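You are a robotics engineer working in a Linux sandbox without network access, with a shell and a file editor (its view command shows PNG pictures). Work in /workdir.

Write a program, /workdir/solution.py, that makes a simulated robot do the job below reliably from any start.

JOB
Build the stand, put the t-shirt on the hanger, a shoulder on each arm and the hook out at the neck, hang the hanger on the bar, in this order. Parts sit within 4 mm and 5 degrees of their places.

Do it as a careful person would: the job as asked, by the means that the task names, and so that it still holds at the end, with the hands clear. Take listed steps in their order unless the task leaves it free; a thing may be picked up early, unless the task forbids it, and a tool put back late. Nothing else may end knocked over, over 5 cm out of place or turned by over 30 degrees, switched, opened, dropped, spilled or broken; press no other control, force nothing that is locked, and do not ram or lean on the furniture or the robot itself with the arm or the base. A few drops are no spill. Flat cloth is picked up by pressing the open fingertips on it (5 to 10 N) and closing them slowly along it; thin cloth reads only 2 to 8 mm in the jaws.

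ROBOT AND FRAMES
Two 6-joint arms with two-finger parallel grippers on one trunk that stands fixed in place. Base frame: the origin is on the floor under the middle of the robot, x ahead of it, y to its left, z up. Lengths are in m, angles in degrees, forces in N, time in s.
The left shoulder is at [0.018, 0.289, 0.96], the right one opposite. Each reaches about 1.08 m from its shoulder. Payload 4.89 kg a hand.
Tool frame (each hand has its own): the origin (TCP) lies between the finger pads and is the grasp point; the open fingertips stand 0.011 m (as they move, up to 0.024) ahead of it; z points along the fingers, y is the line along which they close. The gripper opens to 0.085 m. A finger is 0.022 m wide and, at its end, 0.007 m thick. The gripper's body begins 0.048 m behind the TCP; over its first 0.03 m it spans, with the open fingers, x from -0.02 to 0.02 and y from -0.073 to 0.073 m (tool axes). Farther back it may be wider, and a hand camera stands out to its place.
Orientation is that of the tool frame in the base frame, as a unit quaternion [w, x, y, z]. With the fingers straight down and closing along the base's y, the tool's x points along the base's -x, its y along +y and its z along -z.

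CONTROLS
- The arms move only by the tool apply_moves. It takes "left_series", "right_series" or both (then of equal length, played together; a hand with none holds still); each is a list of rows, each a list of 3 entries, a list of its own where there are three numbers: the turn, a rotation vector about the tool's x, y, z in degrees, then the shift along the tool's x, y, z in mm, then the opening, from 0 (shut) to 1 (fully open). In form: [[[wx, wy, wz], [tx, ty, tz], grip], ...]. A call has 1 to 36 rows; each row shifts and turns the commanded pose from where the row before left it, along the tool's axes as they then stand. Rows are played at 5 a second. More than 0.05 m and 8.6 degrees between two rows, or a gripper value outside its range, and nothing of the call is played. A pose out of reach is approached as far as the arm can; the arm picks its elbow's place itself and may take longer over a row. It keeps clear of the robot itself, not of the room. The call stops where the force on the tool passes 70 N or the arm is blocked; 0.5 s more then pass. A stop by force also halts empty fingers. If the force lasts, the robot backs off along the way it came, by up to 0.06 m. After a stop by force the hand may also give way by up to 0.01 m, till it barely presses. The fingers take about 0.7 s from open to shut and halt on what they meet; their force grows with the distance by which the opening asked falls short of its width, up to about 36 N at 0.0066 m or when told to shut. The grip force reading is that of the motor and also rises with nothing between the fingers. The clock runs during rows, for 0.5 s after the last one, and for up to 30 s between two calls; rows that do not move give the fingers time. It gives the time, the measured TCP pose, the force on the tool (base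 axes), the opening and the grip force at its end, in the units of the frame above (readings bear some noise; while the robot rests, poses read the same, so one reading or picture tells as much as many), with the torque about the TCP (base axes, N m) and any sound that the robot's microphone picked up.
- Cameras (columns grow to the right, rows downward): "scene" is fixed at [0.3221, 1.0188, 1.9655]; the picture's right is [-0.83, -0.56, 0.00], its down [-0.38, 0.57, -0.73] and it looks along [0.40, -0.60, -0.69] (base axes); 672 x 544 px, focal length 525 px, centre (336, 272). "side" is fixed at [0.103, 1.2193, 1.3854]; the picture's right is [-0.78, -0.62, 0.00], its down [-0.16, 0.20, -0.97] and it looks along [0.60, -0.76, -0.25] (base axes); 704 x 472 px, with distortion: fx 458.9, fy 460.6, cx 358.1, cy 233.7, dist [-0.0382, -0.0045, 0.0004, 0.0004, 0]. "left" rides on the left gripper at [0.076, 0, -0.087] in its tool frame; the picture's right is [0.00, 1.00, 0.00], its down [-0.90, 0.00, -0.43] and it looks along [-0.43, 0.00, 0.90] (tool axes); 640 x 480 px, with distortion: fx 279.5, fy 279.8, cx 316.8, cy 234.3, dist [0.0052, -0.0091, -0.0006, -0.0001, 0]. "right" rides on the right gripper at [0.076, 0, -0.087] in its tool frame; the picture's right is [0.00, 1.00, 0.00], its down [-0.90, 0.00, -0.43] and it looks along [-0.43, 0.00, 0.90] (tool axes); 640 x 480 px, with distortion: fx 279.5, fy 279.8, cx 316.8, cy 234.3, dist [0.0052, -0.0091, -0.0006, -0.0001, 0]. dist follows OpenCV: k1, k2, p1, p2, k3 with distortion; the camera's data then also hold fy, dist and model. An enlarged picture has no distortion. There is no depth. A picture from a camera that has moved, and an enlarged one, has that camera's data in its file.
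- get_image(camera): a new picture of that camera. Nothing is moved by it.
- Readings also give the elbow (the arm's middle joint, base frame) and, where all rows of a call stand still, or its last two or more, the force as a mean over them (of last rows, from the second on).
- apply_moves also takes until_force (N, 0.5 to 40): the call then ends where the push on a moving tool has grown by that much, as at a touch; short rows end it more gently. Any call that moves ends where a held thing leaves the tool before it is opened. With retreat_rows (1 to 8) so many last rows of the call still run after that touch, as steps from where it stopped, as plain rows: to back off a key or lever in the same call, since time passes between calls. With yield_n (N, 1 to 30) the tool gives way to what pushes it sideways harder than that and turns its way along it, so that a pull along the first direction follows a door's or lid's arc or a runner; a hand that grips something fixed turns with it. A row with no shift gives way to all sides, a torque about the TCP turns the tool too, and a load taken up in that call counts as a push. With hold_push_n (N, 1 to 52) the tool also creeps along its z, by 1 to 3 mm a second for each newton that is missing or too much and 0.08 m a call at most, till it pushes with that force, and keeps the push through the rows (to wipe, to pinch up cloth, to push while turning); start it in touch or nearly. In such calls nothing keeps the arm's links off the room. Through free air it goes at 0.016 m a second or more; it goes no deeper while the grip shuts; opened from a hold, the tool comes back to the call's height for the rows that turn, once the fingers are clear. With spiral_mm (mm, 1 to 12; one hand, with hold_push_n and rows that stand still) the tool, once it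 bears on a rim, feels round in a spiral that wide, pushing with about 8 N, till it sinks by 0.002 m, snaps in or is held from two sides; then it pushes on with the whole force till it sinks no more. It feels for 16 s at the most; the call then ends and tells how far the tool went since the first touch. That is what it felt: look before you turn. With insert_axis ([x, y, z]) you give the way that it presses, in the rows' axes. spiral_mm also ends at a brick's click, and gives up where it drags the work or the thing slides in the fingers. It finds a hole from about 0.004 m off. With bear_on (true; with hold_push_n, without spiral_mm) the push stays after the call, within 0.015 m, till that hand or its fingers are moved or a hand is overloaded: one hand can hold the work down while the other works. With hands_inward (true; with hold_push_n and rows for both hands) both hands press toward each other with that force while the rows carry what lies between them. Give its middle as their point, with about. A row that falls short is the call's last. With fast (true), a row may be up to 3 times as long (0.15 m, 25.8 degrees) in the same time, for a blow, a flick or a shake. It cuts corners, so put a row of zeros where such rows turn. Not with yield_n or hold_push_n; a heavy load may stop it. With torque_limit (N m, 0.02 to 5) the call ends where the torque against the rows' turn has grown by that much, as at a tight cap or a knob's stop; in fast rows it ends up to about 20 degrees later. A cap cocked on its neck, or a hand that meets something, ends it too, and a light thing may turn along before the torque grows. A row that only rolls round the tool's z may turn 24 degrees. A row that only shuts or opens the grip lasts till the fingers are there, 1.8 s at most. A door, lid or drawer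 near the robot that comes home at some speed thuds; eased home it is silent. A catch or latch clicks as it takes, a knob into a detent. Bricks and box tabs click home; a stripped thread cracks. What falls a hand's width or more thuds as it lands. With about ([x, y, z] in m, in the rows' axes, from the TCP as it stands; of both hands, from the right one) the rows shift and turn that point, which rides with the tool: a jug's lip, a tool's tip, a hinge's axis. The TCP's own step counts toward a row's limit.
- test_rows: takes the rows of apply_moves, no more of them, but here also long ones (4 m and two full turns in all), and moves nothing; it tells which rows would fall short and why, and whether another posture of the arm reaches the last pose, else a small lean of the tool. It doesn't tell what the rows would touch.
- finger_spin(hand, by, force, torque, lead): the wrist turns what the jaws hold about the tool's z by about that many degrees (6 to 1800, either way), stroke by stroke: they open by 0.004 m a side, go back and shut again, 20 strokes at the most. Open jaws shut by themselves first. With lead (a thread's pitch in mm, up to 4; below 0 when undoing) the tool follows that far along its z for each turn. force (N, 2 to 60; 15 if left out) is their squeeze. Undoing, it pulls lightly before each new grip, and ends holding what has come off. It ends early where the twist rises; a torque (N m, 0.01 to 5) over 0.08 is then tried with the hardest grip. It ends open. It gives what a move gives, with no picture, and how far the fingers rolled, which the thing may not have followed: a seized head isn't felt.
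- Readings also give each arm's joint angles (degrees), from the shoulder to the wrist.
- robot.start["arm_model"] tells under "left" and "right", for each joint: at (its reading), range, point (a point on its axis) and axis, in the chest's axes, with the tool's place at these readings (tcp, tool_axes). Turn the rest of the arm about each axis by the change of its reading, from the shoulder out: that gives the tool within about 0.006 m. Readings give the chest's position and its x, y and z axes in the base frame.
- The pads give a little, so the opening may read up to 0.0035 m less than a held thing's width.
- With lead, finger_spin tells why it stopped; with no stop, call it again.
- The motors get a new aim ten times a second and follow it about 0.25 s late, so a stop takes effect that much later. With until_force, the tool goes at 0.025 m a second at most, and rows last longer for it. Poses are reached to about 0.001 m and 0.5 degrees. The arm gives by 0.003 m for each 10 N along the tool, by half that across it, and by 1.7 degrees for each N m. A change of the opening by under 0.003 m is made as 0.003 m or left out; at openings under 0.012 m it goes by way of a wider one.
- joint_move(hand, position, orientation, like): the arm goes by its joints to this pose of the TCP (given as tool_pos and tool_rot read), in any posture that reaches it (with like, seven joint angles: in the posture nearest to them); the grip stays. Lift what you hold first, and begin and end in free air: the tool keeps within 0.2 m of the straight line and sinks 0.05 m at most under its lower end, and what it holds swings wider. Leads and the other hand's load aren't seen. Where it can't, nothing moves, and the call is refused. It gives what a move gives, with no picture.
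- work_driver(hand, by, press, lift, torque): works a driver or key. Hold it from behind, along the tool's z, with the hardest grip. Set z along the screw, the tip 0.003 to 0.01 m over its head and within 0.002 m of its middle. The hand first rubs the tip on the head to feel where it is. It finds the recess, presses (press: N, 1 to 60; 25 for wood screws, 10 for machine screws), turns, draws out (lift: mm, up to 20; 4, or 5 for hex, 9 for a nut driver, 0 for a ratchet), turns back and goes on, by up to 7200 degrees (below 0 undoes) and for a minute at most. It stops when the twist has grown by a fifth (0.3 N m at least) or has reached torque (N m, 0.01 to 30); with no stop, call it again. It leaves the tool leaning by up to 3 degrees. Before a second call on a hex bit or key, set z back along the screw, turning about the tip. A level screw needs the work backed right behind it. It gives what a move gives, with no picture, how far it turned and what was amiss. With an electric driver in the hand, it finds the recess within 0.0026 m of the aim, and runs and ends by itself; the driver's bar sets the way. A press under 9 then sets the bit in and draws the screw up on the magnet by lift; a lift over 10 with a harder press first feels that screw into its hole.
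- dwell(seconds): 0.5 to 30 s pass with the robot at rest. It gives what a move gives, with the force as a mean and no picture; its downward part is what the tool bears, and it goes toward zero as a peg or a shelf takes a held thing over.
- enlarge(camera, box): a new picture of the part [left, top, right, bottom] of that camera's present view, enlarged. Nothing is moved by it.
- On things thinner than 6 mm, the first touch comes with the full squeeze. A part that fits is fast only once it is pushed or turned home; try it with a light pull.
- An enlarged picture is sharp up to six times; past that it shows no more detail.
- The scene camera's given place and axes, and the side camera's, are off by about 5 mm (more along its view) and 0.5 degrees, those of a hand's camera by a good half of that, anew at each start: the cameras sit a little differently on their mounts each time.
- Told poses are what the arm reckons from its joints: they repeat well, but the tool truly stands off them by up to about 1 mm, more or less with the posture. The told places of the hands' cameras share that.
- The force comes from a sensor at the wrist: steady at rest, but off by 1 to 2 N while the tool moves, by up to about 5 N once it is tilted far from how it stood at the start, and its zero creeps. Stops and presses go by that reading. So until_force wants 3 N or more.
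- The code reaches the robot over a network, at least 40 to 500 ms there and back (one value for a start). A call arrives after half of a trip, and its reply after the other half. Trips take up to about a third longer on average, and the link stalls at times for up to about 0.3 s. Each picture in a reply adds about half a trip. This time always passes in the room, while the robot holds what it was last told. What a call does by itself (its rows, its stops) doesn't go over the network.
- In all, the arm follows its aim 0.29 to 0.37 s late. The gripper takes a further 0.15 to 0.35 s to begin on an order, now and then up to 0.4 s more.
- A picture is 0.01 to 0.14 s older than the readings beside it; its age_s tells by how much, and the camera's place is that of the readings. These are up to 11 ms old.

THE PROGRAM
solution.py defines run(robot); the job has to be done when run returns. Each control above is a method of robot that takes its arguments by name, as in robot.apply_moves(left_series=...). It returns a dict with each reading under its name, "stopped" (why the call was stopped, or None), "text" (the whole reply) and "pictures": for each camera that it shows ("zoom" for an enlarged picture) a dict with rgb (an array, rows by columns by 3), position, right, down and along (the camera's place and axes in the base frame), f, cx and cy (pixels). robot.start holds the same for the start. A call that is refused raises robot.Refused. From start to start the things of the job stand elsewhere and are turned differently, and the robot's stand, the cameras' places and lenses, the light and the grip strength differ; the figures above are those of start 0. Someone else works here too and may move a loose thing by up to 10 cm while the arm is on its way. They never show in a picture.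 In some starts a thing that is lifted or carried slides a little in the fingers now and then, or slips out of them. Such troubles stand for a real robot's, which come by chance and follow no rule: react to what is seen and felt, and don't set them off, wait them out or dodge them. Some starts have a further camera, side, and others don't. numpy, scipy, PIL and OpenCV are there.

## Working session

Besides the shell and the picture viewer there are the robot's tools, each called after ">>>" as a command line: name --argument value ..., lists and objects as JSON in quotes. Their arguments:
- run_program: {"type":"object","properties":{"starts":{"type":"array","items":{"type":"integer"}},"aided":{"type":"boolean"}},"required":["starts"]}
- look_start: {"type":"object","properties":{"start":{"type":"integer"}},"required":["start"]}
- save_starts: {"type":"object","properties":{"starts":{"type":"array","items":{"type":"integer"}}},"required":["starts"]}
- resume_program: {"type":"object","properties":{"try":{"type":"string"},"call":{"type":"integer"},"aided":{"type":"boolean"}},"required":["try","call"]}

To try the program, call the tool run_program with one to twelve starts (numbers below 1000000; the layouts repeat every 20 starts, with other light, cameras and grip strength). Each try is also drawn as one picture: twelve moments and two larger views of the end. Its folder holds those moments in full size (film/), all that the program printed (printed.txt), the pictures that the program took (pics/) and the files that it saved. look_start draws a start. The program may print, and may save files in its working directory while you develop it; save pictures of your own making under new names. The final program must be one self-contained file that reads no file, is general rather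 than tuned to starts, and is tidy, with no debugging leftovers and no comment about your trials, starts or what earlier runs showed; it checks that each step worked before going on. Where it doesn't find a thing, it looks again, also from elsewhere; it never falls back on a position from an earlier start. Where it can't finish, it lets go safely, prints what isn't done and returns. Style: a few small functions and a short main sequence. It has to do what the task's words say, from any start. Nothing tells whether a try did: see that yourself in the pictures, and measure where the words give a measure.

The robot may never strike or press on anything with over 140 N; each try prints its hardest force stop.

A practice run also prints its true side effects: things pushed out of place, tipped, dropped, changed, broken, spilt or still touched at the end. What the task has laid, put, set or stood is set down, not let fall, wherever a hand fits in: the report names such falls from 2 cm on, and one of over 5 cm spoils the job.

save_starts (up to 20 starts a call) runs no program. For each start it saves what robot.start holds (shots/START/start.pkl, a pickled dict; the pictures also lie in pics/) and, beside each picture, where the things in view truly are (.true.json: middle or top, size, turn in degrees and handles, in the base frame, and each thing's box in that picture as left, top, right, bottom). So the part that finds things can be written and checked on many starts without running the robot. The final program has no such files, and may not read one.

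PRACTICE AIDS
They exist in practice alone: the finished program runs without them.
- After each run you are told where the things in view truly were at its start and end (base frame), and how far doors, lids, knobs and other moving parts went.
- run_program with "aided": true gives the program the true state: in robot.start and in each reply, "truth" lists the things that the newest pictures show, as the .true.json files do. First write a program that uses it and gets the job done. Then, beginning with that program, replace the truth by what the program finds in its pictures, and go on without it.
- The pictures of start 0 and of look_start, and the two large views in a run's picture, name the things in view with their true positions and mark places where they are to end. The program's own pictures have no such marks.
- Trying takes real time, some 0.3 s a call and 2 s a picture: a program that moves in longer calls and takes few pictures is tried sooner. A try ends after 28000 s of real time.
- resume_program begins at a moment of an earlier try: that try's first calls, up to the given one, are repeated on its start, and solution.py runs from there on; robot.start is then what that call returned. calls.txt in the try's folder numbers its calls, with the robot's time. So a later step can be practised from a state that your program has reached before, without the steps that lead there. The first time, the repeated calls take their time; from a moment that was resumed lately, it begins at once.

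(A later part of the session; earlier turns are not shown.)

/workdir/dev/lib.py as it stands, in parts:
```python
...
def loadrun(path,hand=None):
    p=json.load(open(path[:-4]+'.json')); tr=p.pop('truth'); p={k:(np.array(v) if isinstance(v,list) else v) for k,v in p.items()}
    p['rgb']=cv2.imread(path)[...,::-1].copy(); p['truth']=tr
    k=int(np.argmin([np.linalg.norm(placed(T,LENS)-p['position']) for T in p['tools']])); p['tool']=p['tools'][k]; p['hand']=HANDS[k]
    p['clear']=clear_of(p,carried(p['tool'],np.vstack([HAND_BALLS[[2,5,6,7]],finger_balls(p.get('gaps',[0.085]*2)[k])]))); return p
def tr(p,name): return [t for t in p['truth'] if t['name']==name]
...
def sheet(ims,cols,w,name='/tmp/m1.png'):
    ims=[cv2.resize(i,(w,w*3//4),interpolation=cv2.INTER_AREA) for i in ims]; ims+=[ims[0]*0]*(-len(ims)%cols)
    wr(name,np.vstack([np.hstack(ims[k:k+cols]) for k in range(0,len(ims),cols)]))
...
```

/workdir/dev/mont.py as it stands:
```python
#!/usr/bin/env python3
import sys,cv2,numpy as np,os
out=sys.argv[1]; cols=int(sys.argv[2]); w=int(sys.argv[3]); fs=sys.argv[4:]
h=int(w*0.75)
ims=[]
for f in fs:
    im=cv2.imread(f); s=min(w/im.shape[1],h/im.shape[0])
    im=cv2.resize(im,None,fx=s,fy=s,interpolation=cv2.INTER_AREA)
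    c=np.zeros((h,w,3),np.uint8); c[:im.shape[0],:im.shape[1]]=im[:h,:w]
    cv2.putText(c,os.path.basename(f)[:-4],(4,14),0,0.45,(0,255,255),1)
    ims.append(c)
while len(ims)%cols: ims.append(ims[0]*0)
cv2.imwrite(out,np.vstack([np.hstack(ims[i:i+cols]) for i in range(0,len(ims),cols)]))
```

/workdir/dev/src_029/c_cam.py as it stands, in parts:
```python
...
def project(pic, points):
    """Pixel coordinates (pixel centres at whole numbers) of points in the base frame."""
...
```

View /tmp/m1.png

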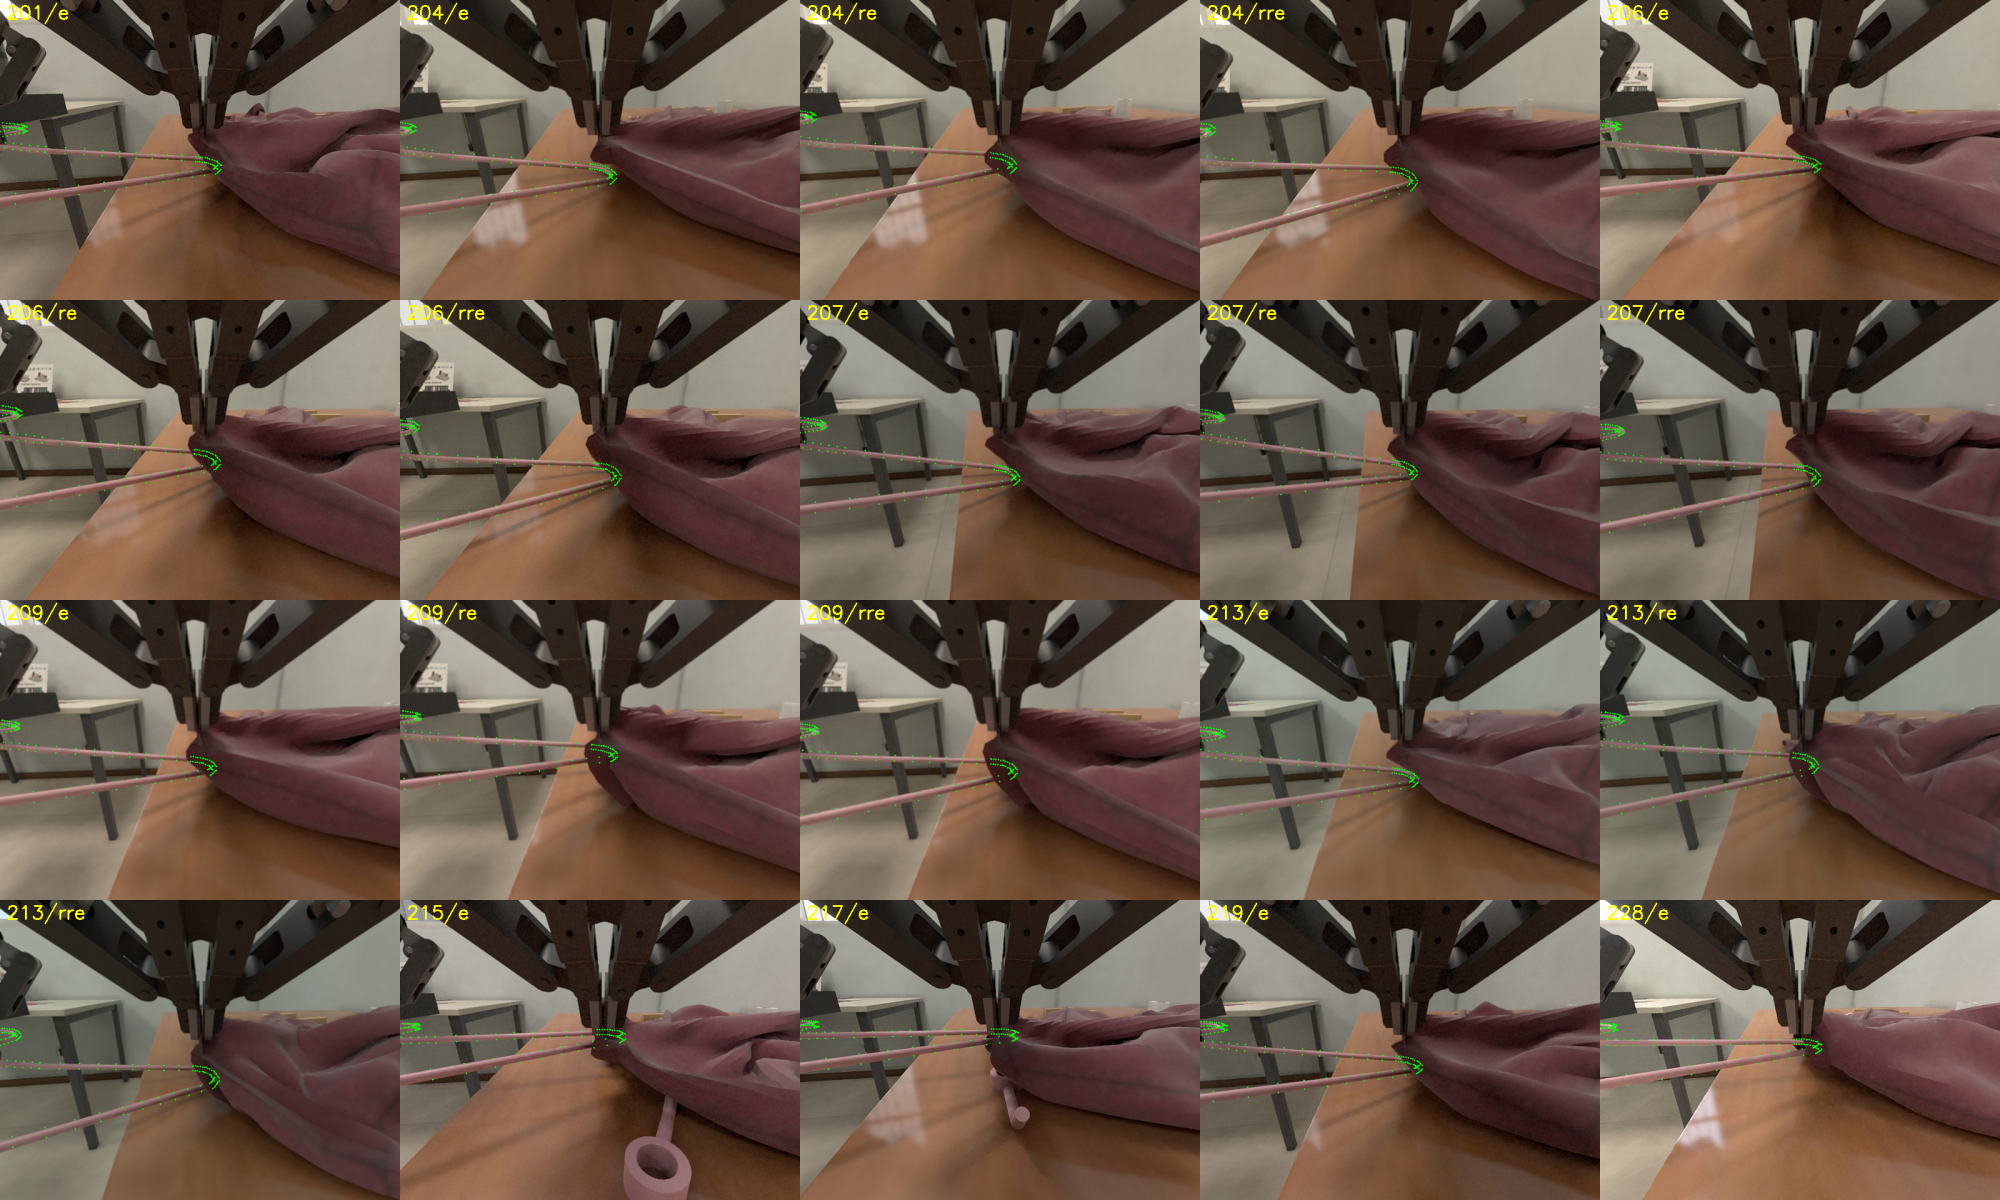

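```bash
cd /workdir && cat runs/029_start214/log.txt | cut -c1-260; cat runs/029_start200/log.txt | cut -c1-260; ls runs/029_start214/*.png | tr '\n' ' '; tail -30 runs/029_start200/calls.txt | cut -c1-200
```

```text
[12:31:36 t=0.0] {'last': 0.053, 'dip': 70} 
[12:31:38 t=1.6] cal -0.7,-4.0,4.1 #1:79
[12:31:40 t=3.2] cal 3.5,-2.6,-6.0 #2:76
[12:31:56 t=22.4]    stop None ['heard: thud'] 
[12:32:07 t=33.6]    stop None ['heard: thud, thud'] 
[12:32:16 t=44.7]    stop None ['heard: thud'] 
[12:32:23 t=54.2]    stop None ['heard: thud, thud'] 
[12:32:31 t=64.8]    stop None ['heard: thud'] 
[12:32:41 t=74.6]    stop None ['heard: thud'] 
[12:32:56 t=89.8]    stop None ['heard: thud, thud, thud'] 
[12:33:04 t=99.5]    stop None ['heard: thud, thud'] 
[12:33:38 t=130.9] sleeve err [-0,2,-1] 
[12:39:23 t=156.2] neck err [3,1,8] [1.11 0.66 1.2 ] (-94,47,-8) (-98,48,-8) (-99,46,-8)
[12:40:02 t=158.6] c gaps 0.0015 0.0229 F [1.  0.3 1.8] neckR [9,-1,67] sl ['51,66,-96', '71,109,-277', '-21,31,-249', '42,71,275'] 
[12:41:31 t=163.3] d gaps 0.0015 0.0 F [1.3 0.7 2.2] neckR [-32,25,39] sl ['-8,73,-67', '-23,112,-250', '-16,2,-221', '-21,71,304'] 
[12:42:32 t=167.1] !! the right hand missed the collar; trying again 
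[12:43:59 t=172.9] neck err [0,1,9] [1.06 0.79 1.21] (-91,44,-9) (-95,44,-9) (-95,44,-9)
[12:44:34 t=175.2] rc gaps 0.0015 0.0224 F [0.8 0.  1.9] neckR [10,-2,56] sl ['39,72,-95', '62,108,-277', '-32,37,-249', '31,73,276'] 
[12:45:49 t=179.4] rd gaps 0.0015 0.0 F [1.  0.  2.5] neckR [-28,20,38] sl ['-17,77,-68', '-36,100,-251', '-14,-3,-225', '-29,60,305'] 
[12:46:55 t=183.2] !! the right hand missed the collar; trying again 
[12:48:34 t=188.8] neck err [0,0,10] [1.05 0.51 0.62] (-90,39,-10) (-97,39,-10) (-96,39,-10)
[12:49:20 t=191.2] rrc gaps 0.0015 0.0231 F [1.3 0.  2.1] neckR [7,8,65] sl ['54,62,-96', '68,100,-278', '-3,16,-252', '39,61,276'] 
[12:50:36 t=195.2] rrd gaps 0.0015 0.0 F [1.1 0.5 2. ] neckR [-31,38,30] sl ['-18,82,-73', '-34,110,-256', '1,2,-227', '-25,71,300'] 
[12:51:35 t=198.9] !! the right hand missed the collar; trying again 
[12:53:17 t=204.9] neck err [2,5,10] [ 1.04  1.11 -0.04] (-94,39,-10) (-99,39,-10) (-97,39,-10)
[12:53:58 t=207.3] rrrc gaps 0.0015 0.0229 F [1.4 0.  1.7] neckR [11,0,62] sl ['53,61,-97', '70,96,-279', '-1,19,-254', '41,60,275'] 
[12:55:24 t=211.4] rrrd gaps 0.0015 0.0 F [1.5 0.1 2. ] neckR [-25,27,39] sl ['-13,74,-74', '-31,99,-256', '24,-7,-223', '-21,62,300'] 
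[12:56:50 t=215.4] !! the right hand missed the collar; trying again 
[12:58:50 t=221.1] neck err [2,-0,10] [1.06 0.46 0.62] (-94,40,-10) (-100,41,-10) (-100,40,-10)
[12:59:35 t=223.4] rrrrc gaps 0.0015 0.0229 F [ 1.4 -0.5  2. ] neckR [11,2,55] sl ['47,71,-97', '61,107,-277', '-19,30,-254', '33,69,276'] 
[13:01:07 t=227.4] rrrrd gaps 0.0015 0.0 F [1.8 0.3 2.4] neckR [-22,22,42] sl ['-16,74,-73', '-41,94,-256', '3,4,-229', '-26,55,300'] 
[13:02:36 t=231.4] !! the right hand missed the collar; trying again 
[13:04:39 t=237.2] neck err [3,1,10] [1.05 0.37 0.79] (-91,39,-10) (-101,41,-10) (-99,40,-10)
[13:05:28 t=239.6] rrrrrc gaps 0.0015 0.0231 F [1.3 0.5 1.7] neckR [11,7,62] sl ['51,61,-99', '68,97,-279', '1,14,-256', '38,59,274'] 
[13:07:02 t=243.5] rrrrrd gaps 0.0015 0.0 F [1.6 0.7 2. ] neckR [-26,38,33] sl ['-15,82,-76', '-30,106,-260', '9,1,-230', '-24,68,297'] 
[13:08:29 t=247.3] !! the right hand missed the collar; trying again 
[13:10:37 t=253.3] neck err [-1,0,10] [0.96 0.73 0.9 ] (-97,40,-10) (-102,40,-10) (-102,40,-10)
[13:11:29 t=255.7] rrrrrrc gaps 0.0015 0.0229 F [ 1.3 -0.1  1.7] neckR [10,4,64] sl ['58,63,-97', '75,96,-278', '-3,21,-253', '46,63,276'] 
[13:13:02 t=259.7] rrrrrrd gaps 0.0015 0.0 F [1.4 0.5 1.9] neckR [-25,33,40] sl ['-8,81,-76', '-24,106,-259', '8,-0,-230', '-15,67,298'] 
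[13:14:25 t=263.6] !! the right hand missed the collar; trying again 
[13:16:28 t=269.6] neck err [-2,1,11] [0.89 0.75 0.71] (-97,40,-11) (-102,40,-11) (-100,40,-11)
[13:17:15 t=271.9] rrrrrrrc gaps 0.0015 0.0229 F [ 1.3 -0.2  1.6] neckR [11,-2,58] sl ['51,68,-95', '68,100,-276', '-13,27,-252', '39,66,278'] 
[13:18:46 t=275.9] rrrrrrrd gaps 0.0015 0.0 F [1.5 0.3 1.8] neckR [-20,21,41] sl ['-14,72,-75', '-36,93,-259', '12,-5,-227', '-23,58,298'] 
[13:20:06 t=279.8] !! GAVE UP Failed('the right hand missed the collar') 
[12:31:22 t=0.0] {'dip': 0, 'pitch': 0} 
[12:31:24 t=1.6] cal -0.3,1.6,0.0 #1:78
[12:31:26 t=3.0] cal 2.1,-2.1,-1.2 #2:78
[12:31:42 t=21.6]    stop None ['heard: thud, thud'] 
[12:31:51 t=32.1]    stop None ['heard: thud'] 
[12:32:01 t=41.8]    stop None ['heard: thud'] 
[12:32:10 t=51.8]    stop None ['heard: thud, thud'] 
[12:32:19 t=62.7]    stop None ['heard: thud, thud, thud, thud'] 
[12:32:32 t=77.8]    stop None ['heard: thud, thud'] 
[12:32:39 t=86.8]    stop None ['heard: thud, thud'] 
[12:33:04 t=113.8] sleeve err [-1,-0,-1] 
[12:38:33 t=138.2] neck err [-1,2,5] [1.04 0.84 1.17] (-89,50,-5) (-89,51,-5) (-89,51,-5)
[12:39:06 t=140.3] c gaps 0.002 0.0227 F [-0.8  2.   3.4] neckR [6,-0,57] sl ['34,80,-91', '60,116,-273', '-24,59,-247', '35,80,283'] 
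[12:40:20 t=144.6] d gaps 0.002 0.0017 F [-0.3  2.6  2.9] neckR [-29,-2,10] sl ['-28,64,-63', '-13,110,-245', '-90,47,-218', '-26,75,312'] 
[12:44:03 t=155.2] !! the collar slipped; trying again 
[12:45:22 t=158.2]    stop stopped in row 12 (left hand): the held thing left the tool; the commanded pose is now the measured one [] 
[12:45:22 t=158.2] !! the sleeve slipped; trying again 
[12:50:02 t=177.3] !! the shirt is not in sight; trying again 
[12:50:22 t=197.3] !! the shirt is not in sight; trying again 
[12:50:41 t=218.1] !! the shirt is not in sight; trying again 
[12:51:01 t=239.4] !! the shirt is not in sight; trying again 
[12:51:19 t=257.6] !! the shirt is not in sight; trying again 
[12:51:38 t=278.4] !! GAVE UP Failed('the shirt is not in sight') 
runs/029_start214/c_right.png runs/029_start214/d_right.png runs/029_start214/film.png runs/029_start214/heap0.png runs/029_start214/heap1.png runs/029_start214/neck152.png runs/029_start214/neck154.png runs/029_start214/neck156.png runs/029_start214/neck169.png runs/029_start214/neck171.png runs/029_start214/neck173.png runs/029_start214/neck185.png runs/029_start214/neck187.png runs/029_start214/neck189.png runs/029_start214/neck201.png runs/029_start214/neck203.png runs/029_start214/neck205.png runs/029_start214/neck218.png runs/029_start214/neck219.png runs/029_start214/neck221.png runs/029_start214/neck233.png runs/029_start214/neck235.png runs/029_start214/neck237.png runs/029_start214/neck250.png runs/029_start214/neck252.png runs/029_start214/neck253.png runs/029_start214/neck266.png runs/029_start214/neck268.png runs/029_start214/neck270.png runs/029_start214/rc_right.png runs/029_start214/rd_right.png runs/029_start214/rrc_right.png runs/029_start214/rrd_right.png runs/029_start214/rrrc_right.png runs/029_start214/rrrd_right.png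 runs/029_start214/rrrrc_right.png runs/029_start214/rrrrd_right.png runs/029_start214/rrrrrc_right.png runs/029_start214/rrrrrd_right.png runs/029_start214/rrrrrrc_right.png runs/029_start214/rrrrrrd_right.png runs/029_start214/rrrrrrrc_right.png runs/029_start214/rrrrrrrd_right.png 109 225.3 s apply_moves
110 225.4 s get_image
111 228.5 s apply_moves
112 228.6 s get_image
113 230.4 s apply_moves
114 234.2 s apply_moves
115 234.3 s get_image
116 237.4 s apply_moves
117 237.5 s get_image
118 239.4 s apply_moves
119 245.9 s apply_moves
120 246.0 s get_image
121 248.4 s apply_moves
122 248.5 s get_image
123 250.3 s apply_moves
124 253.4 s apply_moves
125 253.5 s get_image
126 255.7 s apply_moves
127 255.8 s get_image
128 257.6 s apply_moves
129 263.8 s apply_moves
130 263.9 s get_image
131 266.6 s apply_moves
132 266.7 s get_image
133 268.6 s apply_moves
134 272.2 s apply_moves
135 272.4 s get_image
136 275.5 s apply_moves
137 275.6 s get_image
138 278.4 s apply_moves
```

```bash
cd /workdir && cat dev/g.sh; python3 - <<'EOF'
import sys; sys.path.insert(0,'/workdir/dev')
from lib import *
d='runs/029_start214/'
fs=sorted(glob.glob(d+'neck*.png'))[:3]+[d+'c_right.png',d+'d_right.png']+sorted(glob.glob(d+'neck*.png'))[3:6]+[d+'rc_right.png',d+'rd_right.png']
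for s in (200,228):
    d=f'runs/029_start{s}/'; fs+=sorted(glob.glob(d+'neck*.png'))[:3]+[d+'c_right.png',d+'d_right.png']
ims=[]
for f in fs:
    p=loadrun(f); im=(255*(p['rgb']/255.)**0.6).astype(np.uint8).copy()
    N=np.array(tr(p,'t-shirt')[0]['neck']); cv2.circle(im,tuple(project(p,N).round().astype(int)),4,(0,255,0),-1)
    ims.append(im[::-1,::-1].copy())
sheet(ims,5,400)
EOF
```

```text
#!/bin/bash
# montage with gamma: g.sh cols width files -> /tmp/m1.png
python3 /workdir/dev/mont.py /tmp/m1.png "$@"
python3 -c "
import cv2,numpy as np
im=cv2.imread('/tmp/m1.png'); cv2.imwrite('/tmp/m1.png',(255*(im/255.)**0.6).astype(np.uint8))"
```

View /tmp/m1.png

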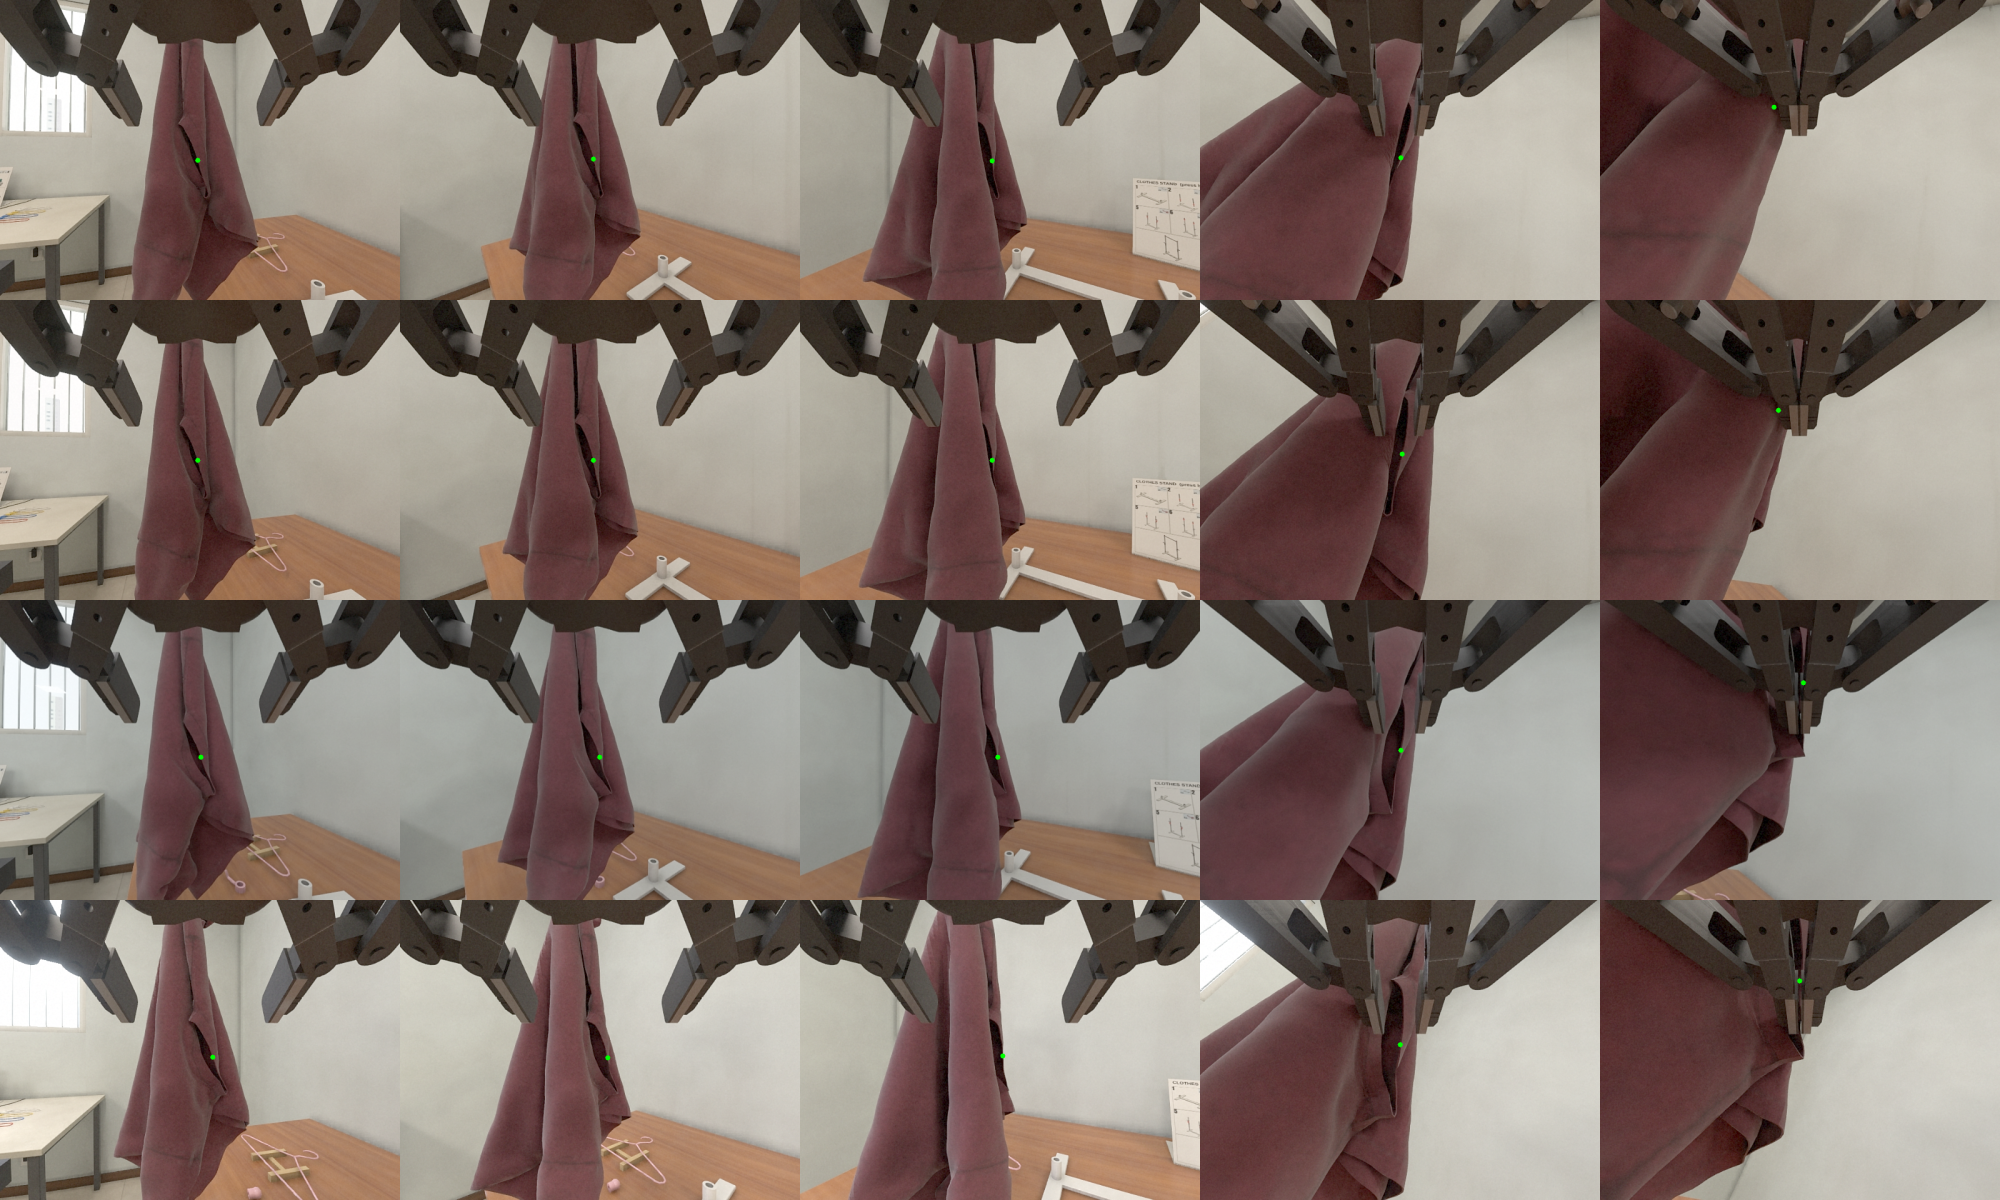

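```bash
cd /workdir && for d in runs/02[5-9]_start*; do [ -f $d/log.txt ] && { a=$(grep -m1 -E "neck err" $d/log.txt | cut -d']' -f2- | cut -c1-90); c=$(grep -m1 -E "\] c gaps" $d/log.txt | sed -E 's/.*(neckR \[[^]]*\]).*/\1/'); b=$(grep -m1 -E "\] d gaps" $d/log.txt | sed -E 's/.*(gaps [0-9.]+ [0-9.]+).*(neckR \[[^]]*\]).*/\1 \2/'); s=$(grep -m1 "sleeve err" $d/log.txt | cut -d']' -f2-); [ -n "$b" ] && echo "${d:5} $s c $c d $b $a"; }; done
```

```text
025_start1  sleeve err [-1,-6,-1]  c neckR [51,42,41] d gaps 0.002 0.0016 neckR [56,31,45] 
025_start10  sleeve err [-0,-6,-1]  c neckR [45,40,42] d gaps 0.0024 0.0015 neckR [54,25,44] 
025_start11  sleeve err [2,-5,-1]  c neckR [61,36,21] d gaps 0.0021 0.0024 neckR [65,20,23] 
025_start12  sleeve err [-0,-5,-1]  c neckR [64,26,21] d gaps 0.0019 0.0026 neckR [63,16,12] 
025_start13  sleeve err [-1,-5,-1]  c neckR [46,18,7] d gaps 0.002 0.002 neckR [40,11,5] 
025_start16  sleeve err [-0,-7,-1]  c neckR [52,27,8] d gaps 0.0032 0.0024 neckR [57,11,9] 
025_start18  sleeve err [-1,-5,-1]  c neckR [57,22,4] d gaps 0.0021 0.0024 neckR [53,15,0] 
025_start2  sleeve err [1,-7,-1]  c neckR [45,40,-4] d gaps 0.002 0.0015 neckR [42,11,-3] 
025_start5  sleeve err [-0,-3,-1]  c neckR [48,29,67] d gaps 0.002 0.0015 neckR [45,30,74] 
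026_start1  sleeve err [0,-0,-1]  c  d gaps 0.002 0.0016 neckR [-26,1,9] 
026_start10  sleeve err [0,-0,-1]  c  d gaps 0.0015 0.0015 neckR [-24,1,7] 
026_start11  sleeve err [2,0,-0]  c  d gaps 0.0021 0.0018 neckR [-33,-3,8] 
026_start12  sleeve err [1,1,-1]  c  d gaps 0.0019 0.0019 neckR [-29,0,5] 
026_start13  sleeve err [-1,2,-1]  c  d gaps 0.0016 0.0 neckR [-27,22,29] 
026_start16  sleeve err [1,-1,-1]  c  d gaps 0.0019 0.0019 neckR [-13,1,5] 
026_start18  sleeve err [-1,-1,-1]  c  d gaps 0.0015 0.0015 neckR [-34,-3,8] 
026_start2  sleeve err [1,-2,-1]  c  d gaps 0.0025 0.0015 neckR [-31,1,4] 
026_start5  sleeve err [0,2,-1]  c  d gaps 0.002 0.002 neckR [-26,0,6] 
028_start101  sleeve err [1,1,-1]  c  d gaps 0.0019 0.0016 neckR [-28,-0,10] 
028_start103  sleeve err [0,0,-1]  c  d gaps 0.0021 0.0021 neckR [-22,1,5] 
028_start105  sleeve err [1,1,-1]  c  d gaps 0.0021 0.0021 neckR [-17,1,6] 
028_start110  sleeve err [-2,-0,-1]  c  d gaps 0.002 0.0025 neckR [-50,2,3] 
028_start111  sleeve err [-2,1,-0]  c  d gaps 0.0016 0.0 neckR [-28,13,27] 
028_start112  sleeve err [0,0,-1]  c  d gaps 0.0014 0.0014 neckR [-40,-2,2] 
028_start113  sleeve err [-1,-0,-1]  c  d gaps 0.0021 0.0021 neckR [-39,-4,6] 
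028_start114  sleeve err [-1,-1,-1]  c  d gaps 0.0019 0.0 neckR [-35,14,7] 
028_start116  sleeve err [-1,-1,-1]  c  d gaps 0.0016 0.0016 neckR [-31,2,10] 
028_start118  sleeve err [-1,0,-1]  c  d gaps 0.002 0.0016 neckR [-38,-0,10] 
029_start200  sleeve err [-1,-0,-1]  c neckR [6,-0,57] d gaps 0.002 0.0017 neckR [-29,-2,10]  neck err [-1,2,5] [1.04 0.84 1.17] (-89,50,-5) (-89,51,-5) (-89,51,-5)
029_start201  sleeve err [1,0,-1]  c neckR [-6,0,47] d gaps 0.002 0.0016 neckR [-35,2,7]  neck err [-0,-2,-4] [1.21 1.01 0.68] (-92,75,5) (-90,73,4) (-91,74,4)
029_start204  sleeve err [0,0,-1]  c neckR [-3,-0,48] d gaps 0.002 0.002 neckR [-34,-2,14]  neck err [-3,-1,-4] [1.09 0.53 0.95] (-105,65,3) (-103,64,4) (-103,64,4)
029_start206  sleeve err [2,0,-1]  c neckR [-4,-0,43] d gaps 0.002 0.0017 neckR [-34,1,5]  neck err [3,-1,-3] [0.87 1.13 1.14] (-85,57,3) (-85,56,3) (-86,56,3)
029_start207  sleeve err [1,-1,-1]  c neckR [-3,-0,41] d gaps 0.0022 0.0014 neckR [-33,-1,5]  neck err [4,-1,-3] [1.03 0.91 1.04] (-96,57,3) (-98,56,3) (-98,56,3)
029_start209  sleeve err [1,1,-1]  c neckR [4,-0,46] d gaps 0.0015 0.0015 neckR [-29,0,8]  neck err [-0,2,3] [1.09 1.06 1.19] (-74,59,-3) (-73,59,-3) (-74,58,-3)
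029_start213  sleeve err [1,1,-1]  c neckR [-1,-0,42] d gaps 0.002 0.0017 neckR [-34,0,3]  neck err [3,-1,-1] [0.48 1.13 0.86] (-101,68,1) (-102,67,1) (-102,67,1)
029_start214  sleeve err [-0,2,-1]  c neckR [9,-1,67] d gaps 0.0015 0.0 neckR [-32,25,39]  neck err [3,1,8] [1.11 0.66 1.2 ] (-94,47,-8) (-98,48,-8) (-99,46,-8)
029_start215  sleeve err [1,-2,-1]  c neckR [0,-2,42] d gaps 0.0021 0.0016 neckR [-29,0,6]  neck err [3,0,1] [1.02 1.13 1.36] (-60,59,-1) (-60,59,-1) (-60,59,-1)
029_start217  sleeve err [-0,0,-0]  c neckR [3,-1,46] d gaps 0.002 0.0015 neckR [-26,-0,10]  neck err [-1,2,2] [1.02 1.12 1.28] (-69,58,-3) (-67,57,-3) (-67,57,-2)
029_start219  sleeve err [-1,-1,-1]  c neckR [-1,-2,42] d gaps 0.0019 0.0019 neckR [-35,-0,5]  neck err [3,1,-3] [0.56 1.07 0.61] (-87,62,3) (-88,62,3) (-89,62,3)
029_start228  sleeve err [0,3,-1]  c neckR [6,-0,46] d gaps 0.0015 0.0021 neckR [-28,0,11]  neck err [-1,2,5] [0.95 0.99 1.3 ] (-70,54,-5) (-69,53,-5) (-69,53,-5)
```

```bash
cd /workdir; grep -l "left the tool" runs/*/log.txt runs/*/printed.txt 2>/dev/null; grep -H "left the tool\|not at its place\|slipped" runs/*/log.txt | cut -c1-200
```

```text
runs/018_start26/log.txt
runs/018_start41/log.txt
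runs/018_start54/log.txt
runs/022_start16/log.txt
runs/024_start24/log.txt
runs/024_start26/log.txt
runs/025_start24/log.txt
runs/026_start16/log.txt
runs/028_start101/log.txt
runs/028_start112/log.txt
runs/028_start113/log.txt
runs/028_start114/log.txt
runs/029_start200/log.txt
runs/029_start207/log.txt
runs/029_start209/log.txt
runs/029_start215/log.txt
runs/011_start15/printed.txt
runs/018_start26/log.txt:stopped in row 3 (right hand): the held thing left the tool; the commanded pose is now the measured one
runs/018_start41/log.txt:[01:39:32 t=580.2] lifted stopped in row 4 (left hand): the held thing left the tool; the commanded pose is now the measured one gap 0.0
runs/018_start54/log.txt:stopped in row 3 (left hand): the held thing left the tool; the commanded pose is now the measured one
runs/022_start16/log.txt:[06:07:56 t=213.1] !! stopped in row 2 (left hand): the held thing left the tool; the commanded pose is now the measured one
runs/024_start20/log.txt:[07:55:19 t=183.3]   not at its place: joiner [176,-207,0] y121 t0 found 0 
runs/024_start24/log.txt:[08:07:07 t=612.5]    stop stopped in row 8 (left hand): the held thing left the tool; the commanded pose is now the measured one ['heard: thud'] 
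runs/024_start24/log.txt:[08:07:07 t=612.5] !! the left hand did not get there: stopped in row 8 (left hand): the held thing left the tool; the commanded pose is now the measured one; trying again 
runs/024_start24/log.txt:[08:18:14 t=1137.9]    stop stopped in row 19 (left hand): the held thing left the tool; the commanded pose is now the measured one ['heard: thud'] 
runs/024_start24/log.txt:[08:18:14 t=1137.9] !! the left hand did not get there: stopped in row 19 (left hand): the held thing left the tool; the commanded pose is now the measured one; trying again 
runs/024_start26/log.txt:[07:59:02 t=366.1]   not at its place: joiner [128,-632,-26] y134 t0 found 0 
runs/024_start26/log.txt:[07:59:37 t=399.5]   not at its place: joiner [11,-23,-26] y134 t0 found 1 #24:0.65
runs/024_start26/log.txt:[08:09:12 t=691.9]    stop stopped in row 10 (left hand): the held thing left the tool; the commanded pose is now the measured one ['heard: thud'] 
runs/024_start26/log.txt:[08:09:12 t=691.9] !! the left hand did not get there: stopped in row 10 (left hand): the held thing left the tool; the commanded pose is now the measured one; trying again 
runs/024_start59/log.txt:[07:54:07 t=167.3]   not at its place: tube [-0,0,0] y50 t90 found 0 
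runs/024_start59/log.txt:[07:59:37 t=446.2]   not at its place: joiner [12,-16,-26] y-112 t0 found 1 #26:0.70
runs/024_start59/log.txt:[08:00:35 t=492.4]   not at its place: tube [-47,35,0] y50 t90 found 0 
runs/025_start20/log.txt:[09:18:02 t=188.6]   not at its place: joiner [176,-208,0] y121 t0 found 0 #28:69
runs/025_start24/log.txt:[09:26:01 t=511.1]    stop stopped in row 5 (left hand): the held thing left the tool; the commanded pose is now the measured one [] 
runs/025_start24/log.txt:[09:26:01 t=511.1] !! the hook slipped; trying again 
runs/025_start24/log.txt:[09:32:27 t=769.2]   not at its place: bar [-329,-120,-18] y17 t11 found 0 
runs/026_start13/log.txt:[10:42:15 t=146.7] !! GAVE UP Failed('the collar slipped') 
runs/026_start16/log.txt:[10:28:09 t=39.1]    stop stopped in row 10 (left hand): the held thing left the tool; the commanded pose is now the measured one ['heard: thud'] 
runs/026_start16/log.txt:[10:28:30 t=60.4]    stop stopped in row 10 (left hand): the held thing left the tool; the commanded pose is now the measured one ['heard: thud, thud, thud, thud'] 
runs/026_start39/log.txt:[10:32:05 t=254.2]   not at its place: joiner [-37,-159,0] y-112 t0 found 1 #28:66 82 89
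runs/026_start39/log.txt:[10:32:09 t=258.7]   not at its place: joiner [52,-56,0] y-112 t0 found 1 #31:89
runs/026_start39/log.txt:[10:32:13 t=261.8]   not at its place: joiner [60,-19,0] y-112 t0 found 0 
runs/026_start39/log.txt:[10:35:24 t=455.2]   not at its place: hook [1,0,-0] y-163 t2 found 1 
runs/026_start44/log.txt:[10:31:42 t=204.9]   not at its place: joiner [69,-192,0] y175 t0 found 0 #28:59
runs/026_start44/log.txt:[10:43:12 t=765.1]   not at its place: bar [-332,-123,-18] y17 t9 found 0 
runs/028_start101/log.txt:[11:24:27 t=65.6]    stop stopped in row 3 (right hand): the held thing left the tool; the commanded pose is now the measured one [] 
runs/028_start112/log.txt:[11:24:07 t=19.2]    stop stopped in row 3 (left hand): the held thing left the tool; the commanded pose is now the measured one [] 
runs/028_start113/log.txt:[11:24:19 t=52.5]    stop stopped in row 3 (right hand): the held thing left the tool; the commanded pose is now the measured one [] 
runs/028_start114/log.txt:[11:23:40 t=19.9]    stop stopped in row 3 (left hand): the held thing left the tool; the commanded pose is now the measured one [] 
runs/028_start114/log.txt:[11:23:55 t=40.7]    stop stopped in row 3 (left hand): the held thing left the tool; the commanded pose is now the measured one [] 
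runs/029_start200/log.txt:[12:44:03 t=155.2] !! the collar slipped; trying again 
runs/029_start200/log.txt:[12:45:22 t=158.2]    stop stopped in row 12 (left hand): the held thing left the tool; the commanded pose is now the measured one [] 
runs/029_start200/log.txt:[12:45:22 t=158.2] !! the sleeve slipped; trying again 
runs/029_start207/log.txt:[12:32:27 t=39.4]    stop stopped in row 3 (left hand): the held thing left the tool; the commanded pose is now the measured one [] 
runs/029_start209/log.txt:[12:31:50 t=31.9]    stop stopped in row 3 (left hand): the held thing left the tool; the commanded pose is now the measured one [] 
runs/029_start215/log.txt:[12:32:39 t=74.4]    stop stopped in row 3 (right hand): the held thing left the tool; the commanded pose is now the measured one [] 
```

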